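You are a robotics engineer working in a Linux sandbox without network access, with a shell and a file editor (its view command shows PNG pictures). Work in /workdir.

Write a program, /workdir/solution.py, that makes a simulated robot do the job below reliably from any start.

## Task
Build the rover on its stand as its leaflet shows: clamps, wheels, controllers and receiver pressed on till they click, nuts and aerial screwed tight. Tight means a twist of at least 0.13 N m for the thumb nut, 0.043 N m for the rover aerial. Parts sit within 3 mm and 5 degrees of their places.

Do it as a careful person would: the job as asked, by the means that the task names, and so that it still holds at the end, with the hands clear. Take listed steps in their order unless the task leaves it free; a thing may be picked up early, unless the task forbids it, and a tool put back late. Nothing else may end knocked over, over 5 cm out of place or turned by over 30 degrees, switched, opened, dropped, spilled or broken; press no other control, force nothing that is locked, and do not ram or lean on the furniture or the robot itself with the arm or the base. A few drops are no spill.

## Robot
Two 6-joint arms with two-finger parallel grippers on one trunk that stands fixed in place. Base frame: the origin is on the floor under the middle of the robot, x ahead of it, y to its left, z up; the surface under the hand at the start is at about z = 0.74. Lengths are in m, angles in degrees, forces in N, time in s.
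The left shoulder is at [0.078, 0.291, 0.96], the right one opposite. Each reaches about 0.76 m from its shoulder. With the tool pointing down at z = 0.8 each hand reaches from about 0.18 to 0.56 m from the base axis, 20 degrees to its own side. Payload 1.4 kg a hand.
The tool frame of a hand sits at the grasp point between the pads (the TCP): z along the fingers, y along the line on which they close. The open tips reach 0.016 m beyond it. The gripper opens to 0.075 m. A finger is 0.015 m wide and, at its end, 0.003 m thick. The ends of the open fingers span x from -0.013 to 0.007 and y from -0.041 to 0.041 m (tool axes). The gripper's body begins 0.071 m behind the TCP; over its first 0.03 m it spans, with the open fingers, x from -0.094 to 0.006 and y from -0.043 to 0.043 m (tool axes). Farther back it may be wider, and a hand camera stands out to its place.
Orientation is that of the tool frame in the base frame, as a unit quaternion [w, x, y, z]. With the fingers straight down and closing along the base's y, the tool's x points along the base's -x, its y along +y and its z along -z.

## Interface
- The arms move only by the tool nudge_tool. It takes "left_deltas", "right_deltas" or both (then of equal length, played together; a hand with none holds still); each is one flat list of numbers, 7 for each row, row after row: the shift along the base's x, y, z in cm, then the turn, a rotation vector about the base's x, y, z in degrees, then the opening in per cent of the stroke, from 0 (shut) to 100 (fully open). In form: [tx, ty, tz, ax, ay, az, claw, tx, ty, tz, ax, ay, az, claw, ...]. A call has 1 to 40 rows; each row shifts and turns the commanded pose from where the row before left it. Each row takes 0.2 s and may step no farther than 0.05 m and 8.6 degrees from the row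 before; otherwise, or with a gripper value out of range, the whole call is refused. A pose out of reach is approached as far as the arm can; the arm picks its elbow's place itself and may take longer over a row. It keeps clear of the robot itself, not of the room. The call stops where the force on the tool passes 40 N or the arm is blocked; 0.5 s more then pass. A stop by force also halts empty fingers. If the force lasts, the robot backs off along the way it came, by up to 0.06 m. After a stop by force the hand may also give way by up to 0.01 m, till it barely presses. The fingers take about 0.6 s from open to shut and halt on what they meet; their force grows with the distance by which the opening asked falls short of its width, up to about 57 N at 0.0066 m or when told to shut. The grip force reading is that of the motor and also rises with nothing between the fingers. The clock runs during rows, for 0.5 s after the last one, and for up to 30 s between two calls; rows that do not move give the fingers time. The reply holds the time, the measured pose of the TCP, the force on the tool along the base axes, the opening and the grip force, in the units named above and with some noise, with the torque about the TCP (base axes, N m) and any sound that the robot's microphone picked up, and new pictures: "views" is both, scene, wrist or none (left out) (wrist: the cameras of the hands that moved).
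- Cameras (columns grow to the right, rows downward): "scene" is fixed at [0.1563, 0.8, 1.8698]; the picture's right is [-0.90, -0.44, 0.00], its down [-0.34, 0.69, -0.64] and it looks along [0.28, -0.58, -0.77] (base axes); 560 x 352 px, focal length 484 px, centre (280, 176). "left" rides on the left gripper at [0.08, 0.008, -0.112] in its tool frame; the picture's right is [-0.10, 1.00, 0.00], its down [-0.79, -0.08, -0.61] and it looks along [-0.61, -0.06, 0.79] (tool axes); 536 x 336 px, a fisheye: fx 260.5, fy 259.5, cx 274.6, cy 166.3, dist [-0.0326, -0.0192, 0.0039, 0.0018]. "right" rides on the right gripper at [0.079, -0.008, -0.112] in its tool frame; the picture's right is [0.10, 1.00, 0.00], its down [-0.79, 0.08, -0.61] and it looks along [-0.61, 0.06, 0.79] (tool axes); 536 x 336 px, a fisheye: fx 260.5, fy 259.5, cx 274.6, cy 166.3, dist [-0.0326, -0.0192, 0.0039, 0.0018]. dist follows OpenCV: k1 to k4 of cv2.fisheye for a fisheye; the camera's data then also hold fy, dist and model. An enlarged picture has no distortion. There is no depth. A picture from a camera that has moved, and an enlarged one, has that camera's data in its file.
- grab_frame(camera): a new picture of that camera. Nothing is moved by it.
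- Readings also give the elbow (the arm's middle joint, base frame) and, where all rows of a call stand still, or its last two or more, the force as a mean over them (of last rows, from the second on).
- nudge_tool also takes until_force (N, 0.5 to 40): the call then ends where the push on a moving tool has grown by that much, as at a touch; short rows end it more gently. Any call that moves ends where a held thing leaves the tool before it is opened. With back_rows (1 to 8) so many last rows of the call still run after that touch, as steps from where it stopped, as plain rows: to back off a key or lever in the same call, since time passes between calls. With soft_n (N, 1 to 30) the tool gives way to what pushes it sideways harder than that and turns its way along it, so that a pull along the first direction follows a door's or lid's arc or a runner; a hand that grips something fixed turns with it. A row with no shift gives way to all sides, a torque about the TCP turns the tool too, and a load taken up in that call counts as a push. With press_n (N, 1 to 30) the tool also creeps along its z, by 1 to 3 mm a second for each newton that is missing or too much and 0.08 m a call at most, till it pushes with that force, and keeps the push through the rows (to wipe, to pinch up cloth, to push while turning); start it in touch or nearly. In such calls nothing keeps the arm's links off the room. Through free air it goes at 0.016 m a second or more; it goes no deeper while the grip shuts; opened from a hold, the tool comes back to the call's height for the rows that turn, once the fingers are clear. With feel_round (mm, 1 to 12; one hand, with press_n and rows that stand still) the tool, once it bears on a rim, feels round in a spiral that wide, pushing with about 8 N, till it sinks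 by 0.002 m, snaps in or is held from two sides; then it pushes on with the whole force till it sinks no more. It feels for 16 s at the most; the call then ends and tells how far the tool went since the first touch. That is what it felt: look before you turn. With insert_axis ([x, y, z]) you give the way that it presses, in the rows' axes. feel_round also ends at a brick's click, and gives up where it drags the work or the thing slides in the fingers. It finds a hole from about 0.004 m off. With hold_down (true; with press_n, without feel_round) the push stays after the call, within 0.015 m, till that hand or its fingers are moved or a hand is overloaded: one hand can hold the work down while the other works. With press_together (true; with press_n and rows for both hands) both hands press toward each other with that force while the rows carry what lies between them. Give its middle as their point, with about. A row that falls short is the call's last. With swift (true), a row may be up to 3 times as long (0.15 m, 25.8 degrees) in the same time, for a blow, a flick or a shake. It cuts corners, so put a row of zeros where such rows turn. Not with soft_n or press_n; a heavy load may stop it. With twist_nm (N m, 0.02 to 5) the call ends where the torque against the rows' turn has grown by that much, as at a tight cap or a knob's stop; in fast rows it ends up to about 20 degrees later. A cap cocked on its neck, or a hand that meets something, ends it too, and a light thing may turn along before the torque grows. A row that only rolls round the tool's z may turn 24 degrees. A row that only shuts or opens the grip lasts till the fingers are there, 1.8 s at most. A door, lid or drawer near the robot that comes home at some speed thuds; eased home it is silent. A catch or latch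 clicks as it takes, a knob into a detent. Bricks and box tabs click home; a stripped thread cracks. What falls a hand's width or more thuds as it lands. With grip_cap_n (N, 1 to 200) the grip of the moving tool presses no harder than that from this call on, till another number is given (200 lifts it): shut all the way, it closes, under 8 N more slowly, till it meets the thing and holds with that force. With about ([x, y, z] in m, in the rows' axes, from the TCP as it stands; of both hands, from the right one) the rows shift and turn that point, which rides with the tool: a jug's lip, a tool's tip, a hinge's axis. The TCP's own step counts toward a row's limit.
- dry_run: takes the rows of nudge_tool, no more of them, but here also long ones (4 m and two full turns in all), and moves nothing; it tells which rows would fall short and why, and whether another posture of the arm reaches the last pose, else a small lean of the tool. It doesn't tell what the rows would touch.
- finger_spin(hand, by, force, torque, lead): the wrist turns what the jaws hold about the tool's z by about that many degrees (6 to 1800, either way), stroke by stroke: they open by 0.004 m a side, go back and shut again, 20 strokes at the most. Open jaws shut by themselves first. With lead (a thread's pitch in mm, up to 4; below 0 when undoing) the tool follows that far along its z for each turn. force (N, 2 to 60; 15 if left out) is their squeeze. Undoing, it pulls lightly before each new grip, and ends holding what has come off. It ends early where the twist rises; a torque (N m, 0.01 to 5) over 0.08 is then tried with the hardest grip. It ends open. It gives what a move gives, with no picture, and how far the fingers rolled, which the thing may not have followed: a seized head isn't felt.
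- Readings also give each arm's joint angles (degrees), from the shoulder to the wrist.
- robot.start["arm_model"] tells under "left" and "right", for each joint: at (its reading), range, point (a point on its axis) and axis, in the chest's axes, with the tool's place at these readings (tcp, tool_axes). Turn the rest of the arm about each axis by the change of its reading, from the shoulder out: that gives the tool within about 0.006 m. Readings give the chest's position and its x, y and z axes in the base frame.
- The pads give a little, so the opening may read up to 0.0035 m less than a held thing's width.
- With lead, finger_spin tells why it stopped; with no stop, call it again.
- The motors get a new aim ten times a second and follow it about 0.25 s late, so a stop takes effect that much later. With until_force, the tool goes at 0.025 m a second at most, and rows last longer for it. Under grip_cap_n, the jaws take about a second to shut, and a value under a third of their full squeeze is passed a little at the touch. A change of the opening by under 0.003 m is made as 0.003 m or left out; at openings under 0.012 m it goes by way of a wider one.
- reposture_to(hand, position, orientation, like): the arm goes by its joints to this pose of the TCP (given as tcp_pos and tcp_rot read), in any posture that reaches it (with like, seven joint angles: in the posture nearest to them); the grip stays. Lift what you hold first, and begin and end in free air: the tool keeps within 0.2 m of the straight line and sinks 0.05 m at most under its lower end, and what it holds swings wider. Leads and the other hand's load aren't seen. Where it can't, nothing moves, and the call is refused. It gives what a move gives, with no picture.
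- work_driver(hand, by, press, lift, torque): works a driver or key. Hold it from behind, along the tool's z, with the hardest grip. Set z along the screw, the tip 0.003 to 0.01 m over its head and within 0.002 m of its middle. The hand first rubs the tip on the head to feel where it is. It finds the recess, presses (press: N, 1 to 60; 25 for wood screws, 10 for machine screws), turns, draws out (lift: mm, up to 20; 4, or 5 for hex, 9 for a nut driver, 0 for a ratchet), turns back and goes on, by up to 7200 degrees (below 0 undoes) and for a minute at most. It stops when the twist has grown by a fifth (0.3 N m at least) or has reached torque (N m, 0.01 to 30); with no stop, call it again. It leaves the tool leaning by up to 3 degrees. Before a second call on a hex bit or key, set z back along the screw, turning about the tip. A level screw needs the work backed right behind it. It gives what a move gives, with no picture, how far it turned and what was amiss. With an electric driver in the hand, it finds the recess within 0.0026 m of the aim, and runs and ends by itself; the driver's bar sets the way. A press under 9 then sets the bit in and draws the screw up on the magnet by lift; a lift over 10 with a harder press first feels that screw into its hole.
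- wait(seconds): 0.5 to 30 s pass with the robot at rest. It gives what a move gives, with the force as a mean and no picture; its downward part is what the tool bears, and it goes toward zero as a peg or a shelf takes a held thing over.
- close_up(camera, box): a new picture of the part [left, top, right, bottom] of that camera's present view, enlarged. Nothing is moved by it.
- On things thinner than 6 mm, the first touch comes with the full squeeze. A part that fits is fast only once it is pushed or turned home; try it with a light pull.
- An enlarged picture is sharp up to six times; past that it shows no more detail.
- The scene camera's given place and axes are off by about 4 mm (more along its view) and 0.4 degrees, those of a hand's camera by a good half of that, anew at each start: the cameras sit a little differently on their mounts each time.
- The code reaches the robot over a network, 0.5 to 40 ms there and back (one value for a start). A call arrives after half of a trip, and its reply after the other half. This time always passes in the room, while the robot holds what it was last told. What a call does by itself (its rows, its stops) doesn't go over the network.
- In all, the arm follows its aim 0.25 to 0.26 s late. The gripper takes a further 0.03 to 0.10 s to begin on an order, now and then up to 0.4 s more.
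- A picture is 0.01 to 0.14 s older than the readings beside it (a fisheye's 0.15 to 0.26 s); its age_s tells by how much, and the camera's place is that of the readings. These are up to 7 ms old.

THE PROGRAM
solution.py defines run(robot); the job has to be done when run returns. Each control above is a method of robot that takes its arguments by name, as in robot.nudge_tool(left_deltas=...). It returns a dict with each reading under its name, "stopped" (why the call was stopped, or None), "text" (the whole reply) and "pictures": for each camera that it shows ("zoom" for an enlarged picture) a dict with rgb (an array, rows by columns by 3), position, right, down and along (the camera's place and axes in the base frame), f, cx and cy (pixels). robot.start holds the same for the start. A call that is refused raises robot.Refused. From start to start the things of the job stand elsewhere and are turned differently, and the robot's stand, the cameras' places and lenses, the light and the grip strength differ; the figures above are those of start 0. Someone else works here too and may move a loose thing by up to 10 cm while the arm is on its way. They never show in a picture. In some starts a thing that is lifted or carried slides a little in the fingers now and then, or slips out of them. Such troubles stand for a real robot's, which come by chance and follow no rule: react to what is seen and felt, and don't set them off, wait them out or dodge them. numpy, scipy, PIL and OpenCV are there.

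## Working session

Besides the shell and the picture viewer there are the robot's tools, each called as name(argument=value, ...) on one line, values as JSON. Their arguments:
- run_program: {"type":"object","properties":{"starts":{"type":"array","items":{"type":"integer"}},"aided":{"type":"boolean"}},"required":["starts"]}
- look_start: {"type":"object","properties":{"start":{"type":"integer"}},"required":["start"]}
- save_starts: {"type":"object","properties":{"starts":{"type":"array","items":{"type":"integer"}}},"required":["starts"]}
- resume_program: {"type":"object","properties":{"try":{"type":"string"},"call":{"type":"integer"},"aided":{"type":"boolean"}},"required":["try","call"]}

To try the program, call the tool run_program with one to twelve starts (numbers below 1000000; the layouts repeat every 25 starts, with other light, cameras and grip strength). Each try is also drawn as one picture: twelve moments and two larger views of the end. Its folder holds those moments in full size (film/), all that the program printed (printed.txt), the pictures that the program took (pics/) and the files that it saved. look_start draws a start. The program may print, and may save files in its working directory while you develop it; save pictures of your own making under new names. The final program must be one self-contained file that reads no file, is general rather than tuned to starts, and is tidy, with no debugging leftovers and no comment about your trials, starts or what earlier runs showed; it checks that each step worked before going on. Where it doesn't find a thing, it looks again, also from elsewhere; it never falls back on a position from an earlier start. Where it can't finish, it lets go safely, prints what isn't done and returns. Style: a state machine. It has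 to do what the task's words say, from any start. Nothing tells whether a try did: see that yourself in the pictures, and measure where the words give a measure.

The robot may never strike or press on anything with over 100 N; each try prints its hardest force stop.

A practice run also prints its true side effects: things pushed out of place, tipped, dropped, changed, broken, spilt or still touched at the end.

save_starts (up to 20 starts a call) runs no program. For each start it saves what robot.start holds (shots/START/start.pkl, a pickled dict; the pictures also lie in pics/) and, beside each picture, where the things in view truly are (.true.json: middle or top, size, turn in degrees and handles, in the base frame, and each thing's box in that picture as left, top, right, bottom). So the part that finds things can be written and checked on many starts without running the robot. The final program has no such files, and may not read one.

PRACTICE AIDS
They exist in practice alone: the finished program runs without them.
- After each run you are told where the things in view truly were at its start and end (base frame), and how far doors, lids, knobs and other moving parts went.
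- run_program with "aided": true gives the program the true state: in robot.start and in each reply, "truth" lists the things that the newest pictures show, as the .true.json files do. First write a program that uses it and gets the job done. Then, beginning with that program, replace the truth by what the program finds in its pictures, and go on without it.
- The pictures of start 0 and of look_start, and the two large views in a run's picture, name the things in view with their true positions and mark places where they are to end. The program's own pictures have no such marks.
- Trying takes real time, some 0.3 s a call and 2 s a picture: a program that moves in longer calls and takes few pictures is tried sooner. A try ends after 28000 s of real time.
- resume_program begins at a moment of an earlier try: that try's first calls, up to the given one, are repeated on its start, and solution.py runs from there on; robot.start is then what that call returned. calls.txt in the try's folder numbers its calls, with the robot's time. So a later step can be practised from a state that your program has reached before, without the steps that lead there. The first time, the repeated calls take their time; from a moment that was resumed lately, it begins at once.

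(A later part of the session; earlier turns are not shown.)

```bash
cd /workdir; wc -l src/*.py; cat src/g_job.py
```

```text
   179 src/a_geometry.py
   129 src/b_models.py
   295 src/c_vision.py
   296 src/d_arms.py
   182 src/e_world.py
   370 src/f_plan.py
   342 src/g_job.py
   538 src/h_skills.py
   246 src/i_machine.py
  2577 total
from f_plan import *  #dev


# ---------------------------------------------------------------- the job

WALL_BESIDE_CHASSIS = 0.61
PARK = np.array([0, -50, 110, 85, 90, 0.0])
BENCH_MIDDLE = np.array([0.56, -0.08])
STANCES = ((25, 0, 0), (25, 0, 70), (35, 35, 30), (55, 0, 0), (40, 0, 0, 0.22), (35, -35, -30), (25, 0, -70), (10, 0, 0))
SEARCH_ORDER = (('chassis',), ('rack',), ('holder', 'deck', 'battery'),
                ('clamp', 'motor', 'nut', 'controller', 'receiver', 'wheel', 'aerial'))
SWEEP = [(x, y) for i, y in enumerate((-0.09, -0.27, -0.45, 0.09, 0.27, 0.45)) for x in (0.34, 0.53, 0.72)[::(-1) ** i]]
THREADS = {'nut': SimpleNamespace(length=4.6, pitch=0.8, tight=0.13, grip=50),
           'aerial': SimpleNamespace(length=3.5, pitch=0.8, tight=0.043, grip=28)}


class Seat:
    """A part's place on its base. The part comes from the side way, can first touch at the height rim (mm), is in
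    its seat below the height inside, and is then left to rest, pressed till it clicks, poked or squeezed home, or
    screwed down."""

    def __init__(self, name, base, home, rim, inside, finish='rest', way=(0, 0, 1), poses=None):
        self.name, self.base, self.home, self.poses = name, base, home, poses or [home]
        self.rim, self.inside, self.finish, self.way = rim * MM, inside * MM, finish, np.array(way, float)
        self.sway = ((0,), (0,))
        self.thing, self.fast, self.done = None, False, False


def motor_seat(x, side):
    """A motor comes down a little too far out, to pass the socket, and then moves in, to pass the wall."""
    seat = Seat('motor', 'chassis', shift(x, side * 35.4, 10) @ pose(rz(90 * side) @ ry(90)), SOCKET_TOP, 2.5)
    seat.sway = ((16.5, 18.5), (-0.6, 1.4))
    return seat


def clamp_seat(x):
    """A clamp is held with a finger under it, so it is left with its peg half in, leaning away from the hand."""
    poses = [shift(x, 0, SOCKET_TOP - 3.8) @ pose(ry(10) @ rx(side)) @ shift(z=12) @ CROSS for side in (-4, 4)]
    return Seat('clamp', 'chassis', shift(x, 0, SOCKET_TOP) @ CROSS, 5, 0.9, 'poke', poses=poses)


def wheel_seat(x, side):
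    """A wheel is slid onto its shaft with a finger behind it, for which there is room only a little short of home."""
    home = shift(x, side * 63, 10) @ pose(rz(90 - 90 * side) @ rx(-90))
    return Seat('wheel', 'chassis', home, 10, 3.5, 'squeeze', (0, side, 0), [shift(y=2 * side) @ home])


def screw_seat(name, x, foot, top):
    """A threaded part is left where its thread begins."""
    start = foot + THREADS[name].length
    return Seat(name, 'deck', shift(x, 0, foot), top - start, (top - start) / 2, 'screw', poses=[shift(x, 0, start)])


def leaflet():
    """The steps in the leaflet's order; within a step, the far places come first."""
    corners = list(itertools.product((AXLE, -AXLE), (1, -1)))
    return [*[motor_seat(x, s) for x, s in corners], clamp_seat(AXLE), clamp_seat(-AXLE),
            *[wheel_seat(x, s) for x, s in corners],
            Seat('battery', 'chassis', np.eye(4), 5.4, 3.7),
            Seat('deck', 'chassis', shift(z=POST_TOP), STUD_TOP - POST_TOP, 3),
            *[screw_seat('nut', x, DECK_FLOOR, STUD_TOP - POST_TOP) for x in (POST, -POST)],
            *[Seat('controller', 'deck', shift(x, 0, DECK_FLOOR + 1) @ CROSS, 3.3, 3, 'click') for x in (CONTROLLER_X, -CONTROLLER_X)],
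            Seat('receiver', 'deck', shift(RECEIVER_X, 0, DECK_FLOOR + 1) @ CROSS, 3.3, 3, 'click'),
            screw_seat('aerial', MAST, MAST_FOOT, MAST_TOP)]


class Workbench:
    """The two arms and what is known of the things before them, with the basic moves and looks."""

    def __init__(self, robot):
        self.robot, self.arms = robot, [Arm(hand, robot) for hand in SIDE]
        self.arms[0].other, self.arms[1].other = self.arms[::-1]
        self.things, self.frame, self.refuted, self.seats = [], [], [], leaflet()

    @property
    def chassis(self):
        return self.frame[0]

    def loose(self, name):
        return [t for t in self.things if t.name == name and t.parent is None]

    def missing(self):
        return [name for name in KINDS if sum(t.name == name for t in self.things) < KINDS[name].count]

    def points(self, *without):
        return np.vstack([move(t.pose, SURFACES[t.name]) for t in self.things if t not in without and t.parent not in self.arms])

    def stuck(self, name):
        """The parts of a kind that were left askew on their seats, to be taken anew."""
        return [t for t in self.loose(name) if t.rest is None]

    def later_points(self, thing):
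        """What will stand round a part by its turn: all that does now, and the parts fitted earlier with their ways in."""
        earlier = itertools.takewhile(lambda seat: seat.name != thing.name, self.seats)
        return np.vstack([self.points(thing)] + [
            move(self.chassis.pose @ nudged(seat.home, d * seat.way), SURFACES[seat.name])
            for seat in earlier if seat.base == 'chassis' and not seat.done for d in (0, 0.02 * (1 - seat.way[2]))])

    def bodies(self, view, *without):
        """All that may hide something in a view."""
        back = inv(view.pose)
        near = [t for t in self.things if t not in without
                and view.inside(view.pixel(move(back @ t.pose, SURFACES[t.name][::5])), -10).any()]
        hands = []
        if hasattr(view, 'arm'):
            other = view.arm.other
            hands = [(fingers(round(view.width, 4)), view.tool), (fingers(round(other.width, 4)), back @ other.pose)]
        return [(t.solids, back @ t.pose) for t in near] + hands

    # ------------------------------------------------------------ moving

    def travel(self, arm, M, still=1):
        """Goes to M by the joints, with the other arm out of the way."""
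        self.park(arm.other)
        self.swing(arm, M, still)

    def park(self, arm, posture=PARK):
        if np.abs(inverse(arm.hand, arm.aim) - posture).max() > 15:
            self.swing(arm, arm.at(posture), 0)

    def swing(self, arm, M, still):
        """Keeps hand and load off the wall and high enough over all that stands on the table, with the elbow bent."""
        shape = hand_shape(STROKE)[2]
        if arm.load:
            shape = np.vstack([shape, move(arm.load.local, SURFACES[arm.load.name][::10])])
        ceiling = max(TABLE + HEADROOM, self.points()[:, 2].max() + 0.02 if self.things else 0)
        start, end = arm.q, arm.joints(M)
        path = []
        for q in np.linspace(start, end, int(np.abs(end - start).max() / 6) + 2):
            P = arm.at(q)
            P = nudged(P, (0, max(0, -arm.wall_gap(P)), max(0, ceiling - move(P, shape)[:, 2].min())))
            path.append(arm.at(np.clip(arm.joints(P, min(q[2], ELBOW_STEADY)), LOW, HIGH)))
        arm.sag, arm.adrift = arm.sag / 2, arm.adrift or arm.rows > MOST_ROWS
        arm.follow(path + [M], still)

    def viewpoint(self, arm, target, lean, side=0.0, roll=0.0, distance=0.11):
        """A tool pose that shows the target, leaned as asked or as much more as the arm's reach needs."""
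        for more in range(0, 60, 5):
            R = tool_axes(heading(target - shoulder(arm.hand)), lean + more, side) @ rz(roll)
            M = pose(R, target - distance * R[:, 2])
            M[2, 3] += max(0, TABLE + HEADROOM - move(M, hand_shape(STROKE)[2])[:, 2].min())
            if arm.room(M) > 4:
                return M
        return None

    def openness(self, arm, M, points, without=None):
        """The share of the points that nothing hides from the hand's camera at the tool pose M."""
        back = inv(M @ arm.mount)
        points = move(back, points)
        bodies = [(t.solids, back @ t.pose) for t in self.things if t is not without and t.parent not in self.arms]
        return np.mean(cast(bodies, points / points[:, 2:])[0] > points[:, 2] - 2 * MM)

    def viewpoints(self, points, without=None, distance=0.11):
        """The arms and tool poses that show the points, best first."""
        found, target = [], points.mean(0)
        for arm, (side, roll) in itertools.product(self.arms, ((0, 0), (0, 90), (0, -90), (30, 0), (-30, 0))):
            M = self.viewpoint(arm, target, 20, side, roll, distance)
            if M is not None:
                cost = np.linalg.norm(target - shoulder(arm.hand)) + (abs(roll) + abs(side)) / 600 + arm.strain(M, 90)
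                found.append((self.openness(arm, M, points, without) - cost, arm, M))
        return [f[1:] for f in sorted(found, key=lambda f: -f[0])]

    # ------------------------------------------------------------ looking

    def sight_chassis(self, view, tries=12):
        """The chassis's pose as a hand's view shows it, or None. The arm's calibration learns from the sight."""
        calibration, known = view.arm.calibration, self.chassis.pose
        solids = self.chassis.solids + [s.moved(t.local) for t in self.frame[1:] for s in t.solids]
        guess, others = inv(view.pose) @ known, self.bodies(view, *self.frame)
        covariance = 2 * calibration.doubt(view, known)
        fit = locate(view, solids, guess, covariance + doubt([0.1] * 3 + [0.4] * 3), others, tries)
        if fit.found < 0.6:
            fit = max(fit, locate(view, solids, guess, covariance + doubt([0.7] * 3 + [3] * 3), others, 60), key=Fit.merit)
        trace('chassis', view, fit, solids, others, guess)  #dev
        if fit.found < 0.45:
            return None
        calibration.add(view, known, fit)
        view.pose = calibration.camera(view)
        return view.pose @ fit.pose

    def measure_camera(self, arm):
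        """Finds how the camera sits on the hand from how it sees the fingers."""
        arm.open_to(0.03)
        view = arm.look(move(arm.pose, np.array([0, 0, -0.005])), 0.04)
        solids = fingers(round(view.width, 4), 'grey')
        fit = locate(view, solids, view.tool, doubt([0.2, 0.2, 0.2, 2, 2, 4], inv(view.tool)))
        trace('fingers', view, fit, solids, (), view.tool)  #dev
        arm.open_to(STROKE, 3)
        if fit.found > 0.4:
            tip = np.array([0, 0, 0.01])
            arm.calibration.camera_shift = tip - move(inv(view.tool) @ fit.pose, tip)

    def calibrate(self, arm):
        """Looks at the chassis from many sides; returns how often it was found."""
        target = move(self.chassis.pose, np.array([0, 0, 0.01]))
        seen = 0
        for stance in STANCES:
            M = self.viewpoint(arm, target, *stance)
            if M is not None:
                self.travel(arm, M, 2)
                if not arm.calibration.sights:
                    self.measure_camera(arm)
                seen += self.sight_chassis(arm.look(target, 0.125), 150 if seen < 3 else 40) is not None
        return seen

    def add(self, thing, view):
        """Notes a thing with what it holds. The wheels stand in their racks as they will sit on that side of the rover."""
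        self.things.append(thing)
        say('   found', thing.name, thing.pose[:3, 3] / MM, thing.merit)  #dev
        if thing.name == 'chassis':
            thing.put(pose(rz(heading(thing.pose[:, 0])), (*thing.pose[:2, 3], TABLE + STAND)))
            self.frame = [thing]
            for arm in self.arms:
                arm.wall = thing.pose[1, 3] - WALL_BESIDE_CHASSIS
        seen = inv(view.pose) @ thing.pose
        for name, M in sorted(CONTENTS.get(thing.name, []), key=lambda held: -paint_match(view, MODELS[held[0]], seen @ held[1], ())):
            turn = 180 if name == 'wheel' and thing.pose[1, 3] < self.chassis.pose[1, 3] else 0
            part = Thing(name, thing.pose @ M @ pose(ry(turn)), rest=pose(M[:3, :3], UP * M[2, 3]))
            part.home, part.evidence = thing, part.evidence + 1.5
            self.things = [t for t in self.things if t not in self.loose(name) or not overlap(t, part)]
            self.things += [part] if name in self.missing() else []

    def discover(self, view):
        """Notes all missing things that a view shows."""
        for names in SEARCH_ORDER:
            if self.frame or 'chassis' in names:
                for thing in detect(view, [n for n in names if n in self.missing()], self.things, self.bodies(view)):
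                    if not any(t.name == thing.name and overlap(t, thing) and thing.merit < t.merit + 0.1 for t in self.refuted):
                        self.add(thing, view)

    def step_aside(self, arm, choice):
        """Folds an arm up, turned so that it hides the least from the scene camera, or the next least."""
        eye = np.array(self.robot.start['pictures']['scene']['position'])

        def hiding(q):
            joints = [frame[:3, 3] for frame in (*links(arm.hand, q), arm.at(q))]
            body = np.vstack([np.linspace(a, b, 6) for a, b in zip(joints, joints[1:])])
            shadow = eye + (body - eye) * (eye[2] - TABLE) / np.maximum(eye[2] - body[:, 2:], MM)
            return abs(q[0]) / 1000 - min(np.linalg.norm(shadow[:, :2] - BENCH_MIDDLE, axis=1).min(), 0.4)

        postures = sorted((q for q in PARK + np.outer((0, -30, -55, 25), np.eye(6)[0]) if arm.wall_gap(arm.at(q)) > 0), key=hiding)
        self.park(arm, postures[choice % len(postures)])

    def look_from_above(self, choice=0):
        for arm in self.arms:
            self.step_aside(arm, choice)
        view = overview(self.robot)
        keep(f'overview{len(self.things) or ""}', (view.rgb, view.f, view.centre, view.pose))  #dev
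        self.discover(view)

    def look_round(self, point, radius=0.06):
        """Looks for missing things round a point on the table, with a hand's camera."""
        point = np.r_[point[:2], TABLE + 0.008]
        ring = np.array([point + r * radius * rz(a)[:, 0] for r in (0.3, 1) for a in range(0, 360, 30)])
        for arm, M in self.viewpoints(ring, distance=0.18)[:1]:
            arm.claw = 100.0
            self.travel(arm, M, 2)
            view = arm.look(point, 0.17)
            self.frame and trace('round', view, Fit(inv(view.pose) @ self.chassis.pose), self.chassis.solids[:2], (), inv(view.pose) @ self.chassis.pose)  #dev
            self.discover(view)

    def sweep(self, names):
        """Looks over the whole table, patch by patch, until none of these kinds is missing."""
        for x, y in SWEEP:
            if set(names) & set(self.missing()):
                self.look_round((x, self.chassis.pose[1, 3] + y))

    # ------------------------------------------------------------ planning

    def staging_places(self, thing):
        """Poses on free parts of the table where a part can be laid down to be taken anew."""
        shape, around = SURFACES[thing.name][::7], cKDTree(self.points(thing)[:, :2])
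        sort, middle, places = KINDS[thing.name], self.chassis.pose[1, 3], []
        for yaw in range(0, 20 if thing.name in THREADS else sort.period, 20):
            spots = [pose(rz(yaw), (x, middle + y, TABLE)) @ sort.rests[0]
                     for x in np.arange(0.32, 0.57, 0.04) for y in np.arange(-0.42, 0.33, 0.04)]
            places += [M for M in spots if around.query(move(M, shape)[:, :2], distance_upper_bound=0.022)[0].min() > 1]
        return places[::1 + len(places) // 250]

    def base_of(self, seat):
        return next(t for t in self.frame if t.name == seat.base)

    def targets(self, seat):
        M, around = self.base_of(seat).pose, self.points(seat.thing, *self.stuck(seat.name))
        return [Station(seat.name, M @ P, around, M[:3, :3] @ seat.way, turning=seat.finish == 'screw') for P in seat.poses]

    def sources(self, things, skews, around=None):
        """The stations of loose parts; at a skew, the shutting fingers are left to turn the part by that much."""
        return [Station(t.name, t.pose @ level(t.pose) @ pose(rz(skew)) @ inv(level(t.pose)),
                        self.points(t) if around is None else around, thing=t, skewed=skew != 0)
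                for t in things for skew in skews if not (skew and t.home)]

    def awkward(self, thing):
        """Whether a loose part will be out of reach by its turn, or in the way before it."""
        later = self.later_points(thing)
        if cKDTree(later[len(self.points(thing)):]).query(move(thing.pose, SURFACES[thing.name]))[0].min() < 4 * MM:
            return True
        return not any(station.can_take(self.arms) for station in self.sources([thing], (0, -15, 15), later))

    def drag_plan(self, arms, thing, probe):
        return best_drag(arms, probe, thing, self.points(thing), self.later_points(thing))

    def rake_for(self, thing):
        """How to take a wheel so that it stands far out of the fingers and its tyre can drag a part."""
        stations = self.sources([t for t in self.loose('wheel') if t is not thing], (0,))
        for arm in sorted(self.arms, key=lambda arm: np.linalg.norm(thing.pose[:3, 3] - shoulder(arm.hand))):
            holds = filter(None, (station.hold(arm, g) for station in stations for g in range(len(GRIPS['wheel']))))
            for hold in sorted(holds, key=lambda h: h.cost - (inv(h.tool) @ h.part)[2, 3] / (5 * MM))[:3]:
                if self.drag_plan([arm], thing, Probe(inv(hold.tool) @ hold.part)):
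                    return SimpleNamespace(arm=arm, take=hold, leave=hold, staged=False)
        raise Trouble(f'the {thing.name} is out of reach')

    def by_stage(self, sources, targets):
        """The best carry of a part to a staging place from which it can go to one of the targets."""
        thing, found = sources[0].thing, []
        around = self.points(thing)
        stages = [Station(thing.name, P, around, UP) for P in self.staging_places(thing)]
        costs = [hope(self.arms, sources, [s]) + hope(self.arms, [s], targets) for s in stages]
        for i in np.argsort(costs)[:min(np.isfinite(costs).sum(), 12)]:
            first = best_carry(self.arms, sources, [stages[i]])
            second = first and best_carry(self.arms, [Station(thing.name, stages[i].pose, around)], targets)
            if second:
                first.cost, first.staged = first.cost + second.cost, True
                found.append(first)
            if len(found) == 4:
                break
        return cheapest(found)

    def route(self, things, seat):
        """The next carry toward a seat: straight there if one grip suits both ends, else to a staging place."""
        targets = self.targets(seat)
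        for skews in ((0,), (-15, 15), (-30, 30)):
            sources = [s for s in self.sources(things, skews) if s.can_take(self.arms)]
            direct = [s for s in sources if s.thing.rest is not None]
            best = best_carry(self.arms, direct, targets) if direct else None
            if best and best.cost < 4:
                return best
            for source in sorted(sources, key=lambda s: min(s.strain(arm).min() for arm in self.arms)):
                best = cheapest([best, self.by_stage([source], targets)])
                if best:
                    return best
        return None
```

```bash
cd /workdir; cat src/i_machine.py; cat /tmp/t7.py; cat dev/full.py; cat dev/build.py
```

```text
from h_skills import *  #dev


# ---------------------------------------------------------------- the state machine

MOST_STATES_A_STEP = 60
MOST_SETBACKS_A_STEP = 8
MOST_FASTENINGS = 4
FASTENABLE = {'screw': (4.5, 90), 'click': (2.8, 6.5)}  # how far aside (mm) and aslant a part may sit to be fastened


class Builder(Handler):
    """Each state is a method that does one stage of the work and returns the name of the next state."""

    def __init__(self, robot):
        super().__init__(robot)
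        self.state, self.ready, self.visits, self.tidied = 'survey', False, 0, []
        self.seat = self.carry = self.fitting = self.watcher = self.chosen = self.last_seen = None
        self.fastenings = self.searches = self.setbacks = 0

    @property
    def mishaps(self):
        return Trouble, self.robot.Refused, ValueError, IndexError, ArithmeticError, cv2.error

    def run(self):
        while self.state != 'end':
            self.visits += 1
            if self.visits > MOST_STATES_A_STEP or self.setbacks > MOST_SETBACKS_A_STEP:
                self.state = 'finish'
            say('STATE', self.state, self.seat and self.seats.index(self.seat), self.seat and self.seat.name); checkpoint(self, self.state)  #dev
            try:
                self.state = getattr(self, 'do_' + self.state)()
            except self.mishaps as trouble:
                say('TROUBLE', trouble, '' if isinstance(trouble, Trouble) else 'CRASH' + __import__('traceback').format_exc())  #dev
                print(f'Setback: {trouble}')
                self.setbacks += 1
                self.state = 'recover'
        undone = [seat.name for seat in self.seats if not seat.done]
        print('Not done: ' + ', '.join(undone) if undone else 'The rover is built.')

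    def forget(self, thing):
        """Has a part looked for anew, along with the rack or holder that it stood in."""
        gone = [t for t in self.things if t is thing or thing.home and t.parent is None and thing.home in (t, t.home)]
        self.things = [t for t in self.things if t not in gone]
        self.refuted += [t for t in gone if t.doubtful]
        self.last_seen, self.chosen = thing.pose[:3, 3], None
        return 'search'

    def do_survey(self):
        for choice in range(3):
            if not self.frame:
                self.look_from_above(choice)
        for y in (0, 0.1, -0.1):
            if not self.frame:
                self.look_round(BENCH_MIDDLE + (0, y))
        return 'calibrate' if self.frame else 'finish'

    def do_calibrate(self):
        for arm in self.arms:
            if len(arm.calibration.sights) < 4 and self.calibrate(arm) < 4 and self.calibrate(arm) < 2:
                return 'finish'
        self.sweep(KINDS)
        self.ready = True
        return 'tidy'

    def do_tidy(self):
        """At the outset and before the wheels go on, doubtful finds are checked and awkward parts are dragged clear."""
        self.visits = self.searches = self.setbacks = 0
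        parts = [t for name in GRIPS for t in self.loose(name) if t.rest is not None and not t.home]
        for thing in sorted(parts, key=lambda t: stretch(t.pose[:3, 3])):
            suspect = thing.doubtful or thing.spread > 5 and self.missing()
            if self.tidied.count(thing.name) < 8 and (suspect or self.awkward(thing)):
                self.tidied.append(thing.name)
                self.chosen = thing
                return 'drag'
        return 'choose'

    def do_choose(self):
        last, self.seat = self.seat, next((seat for seat in self.seats if not seat.done), None)
        if last and self.seat and (last.name, self.seat.name) == ('clamp', 'wheel'):
            self.seat, self.tidied = None, []
            return 'tidy'
        self.visits = self.fastenings = self.searches = self.setbacks = 0
        self.chosen = None
        for arm in self.arms:
            arm.tried = []
        return 'plan' if self.seat else 'finish'

    def do_search(self):
        names = [self.seat.name] if self.seat else self.missing()
        if self.last_seen is not None:
            self.look_round(self.last_seen)
        self.last_seen, self.searches = None, self.searches + 1
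        if self.searches % 2 == 0:
            self.sweep(names)
        if {*names, *CONTENTS} & set(self.missing()):
            self.look_from_above(self.searches - 1)
        self.sweep(names)
        return 'plan' if not self.seat or self.loose(self.seat.name) else 'finish'

    def do_plan(self):
        if not self.seat:
            return 'tidy'
        parts = self.stuck(self.seat.name) or self.loose(self.seat.name)
        if not parts:
            return 'search'
        this_side = [t for t in parts if (t.pose - self.chassis.pose)[1, 3] * self.seat.way[1] > 0]
        choices = [[self.chosen] if self.chosen else [], this_side, parts]
        self.carry = next(filter(None, (self.route(choice, self.seat) for choice in choices if choice)), None)
        if not self.carry:
            self.chosen = min(parts, key=lambda t: stretch(t.pose[:3, 3]))
            lying = all(t.rest is not None and not t.home for t in parts)
            if lying and any(target.can_take(self.arms) for target in self.targets(self.seat)):
                return 'drag'
            return self.forget(self.chosen) if self.searches < 2 else 'finish'
        thing, inspected = self.carry.take.thing, self.carry.take.thing is self.chosen
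        say('   ROUTE', self.carry.arm.hand, self.carry.take.width / MM, 'staged' if self.carry.staged else '', self.carry.cost, thing.pose[:3, 3] / MM)  #dev
        self.chosen = thing
        return 'take' if inspected and thing.spread < 3 else 'inspect'

    def do_inspect(self):
        return 'plan' if self.inspect(self.chosen, self.carry) else self.forget(self.chosen)

    def do_drag(self):
        if self.chosen.spread > 3:
            return 'plan' if self.inspect(self.chosen) else self.forget(self.chosen)
        return self.forget(self.chosen) if self.drag(self.arms, self.chosen, Probe()) else 'rake'

    def do_rake(self):
        """A part that no finger gets to is dragged with the tyre of a wheel, which is then put back."""
        self.carry = self.rake_for(self.chosen)
        arm, hold = self.carry.arm, self.carry.take
        if hold.thing.spread > 3:
            return 'rake' if self.inspect(hold.thing, self.carry) else self.forget(hold.thing)
        if not self.take(arm, hold):
            return self.forget(hold.thing)
        self.drag([arm], self.chosen, Probe(arm.load.local))
        self.lay_down(arm, hold)
        return self.forget(self.chosen)

    def do_take(self):
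        if not self.take(self.carry.arm, self.carry.take):
            return self.forget(self.chosen)
        return 'stage' if self.carry.staged else 'fit'

    def do_stage(self):
        self.lay_down(self.carry.arm, self.carry.leave)
        self.chosen.home, self.chosen.rest = None, KINDS[self.chosen.name].rests[0]
        return 'plan'

    def do_fit(self):
        arm, seat = self.carry.arm, self.seat
        self.fitting = fitting = Fitting(arm, seat, self.carry.leave, self.base_of(seat).pose)
        arm.clicked = False
        self.insert(fitting)
        if seat.name == 'wheel':
            arm.sag = arm.sag * (1, 0, 1) - MM * fitting.way
        seat.thing, seat.fast, self.watcher, self.fitting = arm.load, arm.clicked or seat.finish == 'rest', arm, None
        arm.tried = []
        self.let_go(arm, self.carry.leave.opening, self.chassis)
        return 'check'

    def do_check(self):
        seat, thing = self.seat, self.seat.thing
        misfit = self.misfit(seat, self.watcher)
        most_aside, most_lean = FASTENABLE.get(seat.finish, (10, 90))
        if not misfit or misfit[1] > min(most_aside, 3.5) or not seat.fast and (self.fastenings or misfit[2] > most_lean):
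            misfit = self.second_look(seat) or misfit
        locked, spent = seat.fast and seat.finish != 'rest', self.fastenings == MOST_FASTENINGS
        if not misfit and not locked:
            seat.thing = None
            return self.forget(thing)
        proud, aside, lean = misfit or (0, 0, 0)
        slack = 1.8 if locked or seat.fast and spent else 1 if seat.fast else 0.7 * spent
        if max(abs(proud) / 2.4, aside / 2.6, lean / 4.5) < slack:
            return 'accept'
        if proud < 18 and (locked or aside < most_aside and lean < most_lean) and not spent:
            return 'fasten'
        if locked:
            return 'finish'
        thing.put(thing.pose)
        thing.home, thing.rest, seat.thing, self.chosen, self.fastenings = None, None, None, thing, 0
        return 'plan'

    def do_accept(self):
        seat = self.seat
        if not seat.fast:
            print(f'The {seat.name} is in its place, but it was not felt or heard to go home.')
        seat.thing.put(self.base_of(seat).pose @ seat.home, self.chassis)
        seat.done = True
        self.frame += [seat.thing] if seat.name == 'deck' else []
        return 'choose'

    def do_fasten(self):
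        seat = self.seat
        self.fastenings += 1
        if seat.finish == 'screw':
            self.watcher, seat.fast = self.screw(seat)
        elif seat.finish == 'squeeze' and self.fastenings != 3:
            self.watcher = self.squeeze(seat)
        else:
            self.watcher = self.poke(seat, (2, 4) if seat.finish == 'rest' else PRESSES)
        seat.fast |= seat.finish != 'screw' and self.watcher.clicked
        return 'check'

    def do_recover(self):
        """Frees the hands: a part that is still held goes back to where it was taken, or to its staging place."""
        if not self.ready:
            return 'survey'
        arm, fitting, self.fitting = self.carry and self.carry.arm, self.fitting, None
        if arm and arm.load:
            thing = arm.load
            arm.send([], 3)
            if arm.width < 0.55 * self.carry.take.width:
                thing.put(thing.pose)
                arm.load, thing.home = None, None
                self.back_off()
                return self.forget(thing)
            if fitting and fitting.height() < self.seat.rim + 0.004:
                arm.line(nudged(arm.pose, fitting.way * (self.seat.rim + 0.006 - fitting.height())), 0.005)
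            if self.carry.staged:
                return 'stage'
            self.lay_down(arm, self.carry.take)
        else:
            self.back_off()
        return 'check' if self.seat and self.seat.thing else 'plan'

    def back_off(self):
        for arm in self.arms:
            if arm.pose[2, 3] < TABLE + 0.12 and not arm.load:
                arm.open_to(min(arm.width + 0.008, STROKE))
                arm.line(nudged(arm.pose, HOVER * way_out(arm.pose)), 0.008, 2)

    def do_finish(self):
        """Lays down what is still held and takes the hands clear."""
        for arm in self.arms * 3:
            with contextlib.suppress(*self.mishaps):
                if arm.load:
                    self.lay_down(arm, self.carry.leave if self.carry.staged else self.carry.take)
                self.back_off()
                self.park(arm)
        return 'end'


def run(robot):
    Builder(robot).run()
exec(open('/tmp/q.py').read())
w=Builder(Fake(0)); out=[]
w.park=lambda a,q: out.append(q[0])
for f in sorted(glob.glob('/workdir/runs/03[24]_start*/overview.pkl')+glob.glob('/workdir/runs/029_start*/overview.pkl')):
    P=pickle.load(open(f,'rb'))[3]; w.robot.start['pictures']['scene']['position']=P[:3,3]; out.clear()
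    for k in range(3):
        for a in w.arms: w.step_aside(a,k)
    print(f[14:26],P[:3,3].round(2).tolist(),np.array(out).reshape(3,2).T.tolist())
import sys; sys.path.insert(0,'/workdir/dev')
from harness import *
from i_machine import *
ONLY={}
def run(robot):
    choose,finish=Builder.do_choose,Builder.do_finish
    def do_choose(self):
        for i,s in enumerate(self.seats): s.done|=i not in ONLY.get(start_no()%25,range(18))
        return choose(self)
    def do_finish(self):
        if self.seat and not self.seat.done and self.seat.name!='deck':
            say('SKIPPED',self.seats.index(self.seat),self.seat.name); print('SKIPPED',self.seats.index(self.seat),self.seat.name)
            self.seat.done=True; self.visits=self.setbacks=0
            if any(a.load for a in self.arms): finish(self)
            return 'choose'
        return finish(self)
    Builder.do_choose,Builder.do_finish=do_choose,do_finish
    begin(robot,Builder).run()
import glob,re,sys
parts=[]
for f in sorted(glob.glob('/workdir/src/[a-z]_*.py')):
    parts.append(''.join(l for l in open(f) if not l.rstrip().endswith('#dev')).strip('\n'))
open(sys.argv[1],'w').write('\n\n\n'.join(parts)+'\n')
```

```bash
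cd /workdir; ls runs/034_start107 runs/034_start107/pics | head -40; cat runs/034_start107/log.txt | head -30; cat runs/034_start107/calls.txt | head -20; cat /tmp/q.py; cat src/a_geometry.py
```

```text
runs/034_start107:
calls.txt
ck
film
film.png
log.txt
overview.pkl
pics
printed.txt
solution.py

runs/034_start107/pics:
000_left.json
000_left.png
000_right.json
000_right.png
000_scene.json
000_scene.png
004_zoom.json
004_zoom.png
005_zoom.json
005_zoom.png
006_zoom.json
006_zoom.png
007_zoom.json
007_zoom.png
008_zoom.json
008_zoom.png
009_zoom.json
009_zoom.png
010_zoom.json
010_zoom.png
011_zoom.json
011_zoom.png
012_zoom.json
012_zoom.png
013_zoom.json
013_zoom.png
014_zoom.json
014_zoom.png
[0 0s] STATE survey None None
[22 6s] STATE finish None None
1 3.0 s nudge_tool
2 5.8 s nudge_tool
3 5.8 s close_up
4 5.9 s close_up
5 5.9 s close_up
6 6.0 s close_up
7 6.0 s close_up
8 6.1 s close_up
9 6.1 s close_up
10 6.2 s close_up
11 6.2 s close_up
12 6.2 s close_up
13 14.0 s close_up
14 14.1 s close_up
15 14.1 s close_up
16 14.2 s close_up
17 14.2 s close_up
18 14.2 s close_up
19 14.3 s close_up
20 14.3 s close_up
import sys; sys.path.insert(0,'/workdir/dev')
from plan import *
np.set_printoptions(precision=1,suppress=True,linewidth=170)
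def ck(run,s,call,state='*'):
    f=sorted(glob.glob(f'/workdir/runs/{run}_start{s}/ck/{call:04d}_{state}.pkl'))[-1]; return pickle.load(open(f,'rb'))
"""Builds the rover on its stand, step by step as its leaflet shows.

The arms read their own pose some degrees off, so everything is guided by sight: solid models of the parts
are fitted to the edges in enlarged pictures, and each sight of the chassis improves the arms' calibration.
Poses are 4 x 4 matrices in metres; angles are in degrees; the models are written in millimetres.
"""
import contextlib
import functools
import itertools
from types import SimpleNamespace

import cv2
import numpy as np
from scipy.spatial import cKDTree
from scipy.spatial.transform import Rotation

MM = 0.001
UP = np.array([0.0, 0.0, 1.0])
TABLE = 0.74
STAND = 0.0325
SIDE = {'left': 1, 'right': -1}


# ---------------------------------------------------------------- poses

def rx(a):
    c, s = np.cos(np.radians(a)), np.sin(np.radians(a))
    return np.array([[1, 0, 0], [0, c, -s], [0, s, c]])


def ry(a):
    c, s = np.cos(np.radians(a)), np.sin(np.radians(a))
    return np.array([[c, 0, s], [0, 1, 0], [-s, 0, c]])


def rz(a):
    c, s = np.cos(np.radians(a)), np.sin(np.radians(a))
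    return np.array([[c, -s, 0], [s, c, 0], [0, 0, 1]])


def pose(R=None, p=(0, 0, 0)):
    M = np.eye(4)
    M[:3, 3] = p
    if R is not None:
        M[:3, :3] = R
    return M


def shift(x=0.0, y=0.0, z=0.0):
    """A pure shift, given in millimetres."""
    return pose(None, np.array([x, y, z]) * MM)


def nudged(M, step):
    """A pose, or a stack of poses, shifted along the base's axes."""
    M = M.copy()
    M[..., :3, 3] += step
    return M


def inv(M):
    return pose(M[:3, :3].T, -M[:3, :3].T @ M[:3, 3])


def move(M, points):
    return points @ M[:3, :3].T + M[:3, 3]


def turn_vector(R):
    return np.degrees(Rotation.from_matrix(R).as_rotvec())


def turn_matrix(v):
    return cv2.Rodrigues(np.radians(np.asarray(v, float)))[0]


def small_pose(x):
    """The pose of six numbers: a turn in degrees and a shift in millimetres."""
    return pose(turn_matrix(x[:3]), np.asarray(x[3:]) * MM)


def six_numbers(M):
    return np.r_[turn_vector(M[:3, :3]), M[:3, 3] / MM]


def carry_over(M):
    """Takes the six numbers of a small motion from the frame M to the frame that M is given in."""
    R = M[:3, :3]
    return np.block([[R, np.zeros((3, 3))], [np.cross(M[:3, 3] / MM, R.T).T * np.pi / 180, R]])


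def doubt(sigmas, frame=np.eye(4)):
    """The covariance of six independent errors that are given in the axes of frame."""
    A = carry_over(frame) * np.asarray(sigmas, float)
    return A @ A.T


def level(M):
    """The frame at M's origin with the base's axes, as seen from M."""
    return inv(M) @ pose(None, M[:3, 3])


def square_to(v):
    """Two unit vectors at right angles to v and to each other."""
    return np.linalg.svd(v[None])[2][1:]


def heading(v):
    return np.degrees(np.arctan2(v[1], v[0]))


def wrap(a):
    return (a + 180) % 360 - 180


def tool_axes(yaw, lean, side=0.0):
    """Fingers down and camera behind, leaned outward about the closing line, then sideways, then turned."""
    return rz(yaw) @ ry(-lean) @ rx(side) @ np.diag([-1.0, 1.0, -1.0])


# ---------------------------------------------------------------- the arm's kinematics

UPPER, FORE, ELBOW_STEP, WRIST, HAND, CRANK = 0.264, 0.245, 0.06, 0.074, 0.1657, 0.044
LOW = np.array([-75.0, -88, 22, -88, 2, -118])
HIGH = np.array([75.0, 118, 150, 88, 178, 118])


def shoulder(hand):
    return np.array([0.06, 0.3 * SIDE[hand], 0.96])


def links(hand, q):
    """The frames after each joint, and last the TCP."""
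    s = SIDE[hand]
    steps = [pose(rz(-s * q[0]), shoulder(hand)), pose(ry(q[1]), (0.02, 0, 0)), pose(ry(q[2]), (0, 0, UPPER)),
             pose(ry(q[3]), (-ELBOW_STEP, 0, FORE)), pose(rx(-s * (q[4] - 90)), (0, 0, WRIST)), pose(rz(-s * q[5])),
             pose(None, (CRANK, 0, HAND))]
    return list(itertools.accumulate(steps, np.matmul))


def forward(hand, q):
    return links(hand, q)[-1]


def inverse(hand, M, least_elbow=0.0):
    """The joint angles for a TCP pose, or for a stack of them. Out of reach, the elbow comes out as straight as it may."""
    s, x, z = SIDE[hand], M[..., :3, 0].T, M[..., :3, 2].T
    w = (M[..., :3, 3] - shoulder(hand)).T - HAND * z - CRANK * x
    yaw = np.arctan2(w[1], w[0])
    (x_out, x_side), (z_out, z_side) = ((np.cos(yaw) * v[0] + np.sin(yaw) * v[1],
                                         np.cos(yaw) * v[1] - np.sin(yaw) * v[0]) for v in (x, z))
    pitch, swing = np.arctan2(z_out, z[2]) % (2 * np.pi), np.arcsin(np.clip(z_side, -1, 1))
    roll = np.arctan2(np.cos(swing) * x_side - np.sin(swing) * (np.sin(pitch) * x_out + np.cos(pitch) * x[2]),
                      np.cos(pitch) * x_out - np.sin(pitch) * x[2])
    out, up = np.hypot(w[0], w[1]) - 0.02 - WRIST * np.sin(pitch), w[2] - WRIST * np.cos(pitch)
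    fore, kink = np.hypot(FORE, ELBOW_STEP), np.arctan2(ELBOW_STEP, FORE)
    bend = np.arccos(np.clip((out ** 2 + up ** 2 - UPPER ** 2 - fore ** 2) / (2 * UPPER * fore), -1, 1))
    bend = np.maximum(bend, np.radians(least_elbow) - kink)
    lift = np.arctan2(out, up) - np.arctan2(fore * np.sin(bend), UPPER + fore * np.cos(bend))
    elbow = bend + kink
    return np.degrees([-s * yaw, lift, elbow, pitch - lift - elbow, np.pi / 2 + s * swing, -s * roll]).T


def reachable(hand, M):
    """The pose nearest to M that the joints' ranges allow; a little of the tool's direction is given up before its place."""
    nearest = M
    for attempt in range(5):
        P = forward(hand, np.clip(inverse(hand, pose(nearest[:3, :3], M[:3, 3]), LOW[2]), LOW, HIGH))
        if attempt and np.linalg.norm((P - M)[:3, :3]) > 0.2:
            break
        nearest = P
    return nearest


def joint_motions(hand, q, frame):
    """For each joint (a column), the six numbers of the motion that one degree gives, in the axes of frame."""
    s, back = -SIDE[hand], inv(frame)
    return np.array([sign * carry_over(back @ link)[:, axis]
                     for link, axis, sign in zip(links(hand, q), (2, 1, 1, 1, 0, 2), (s, 1, 1, 1, s, s))]).T
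```

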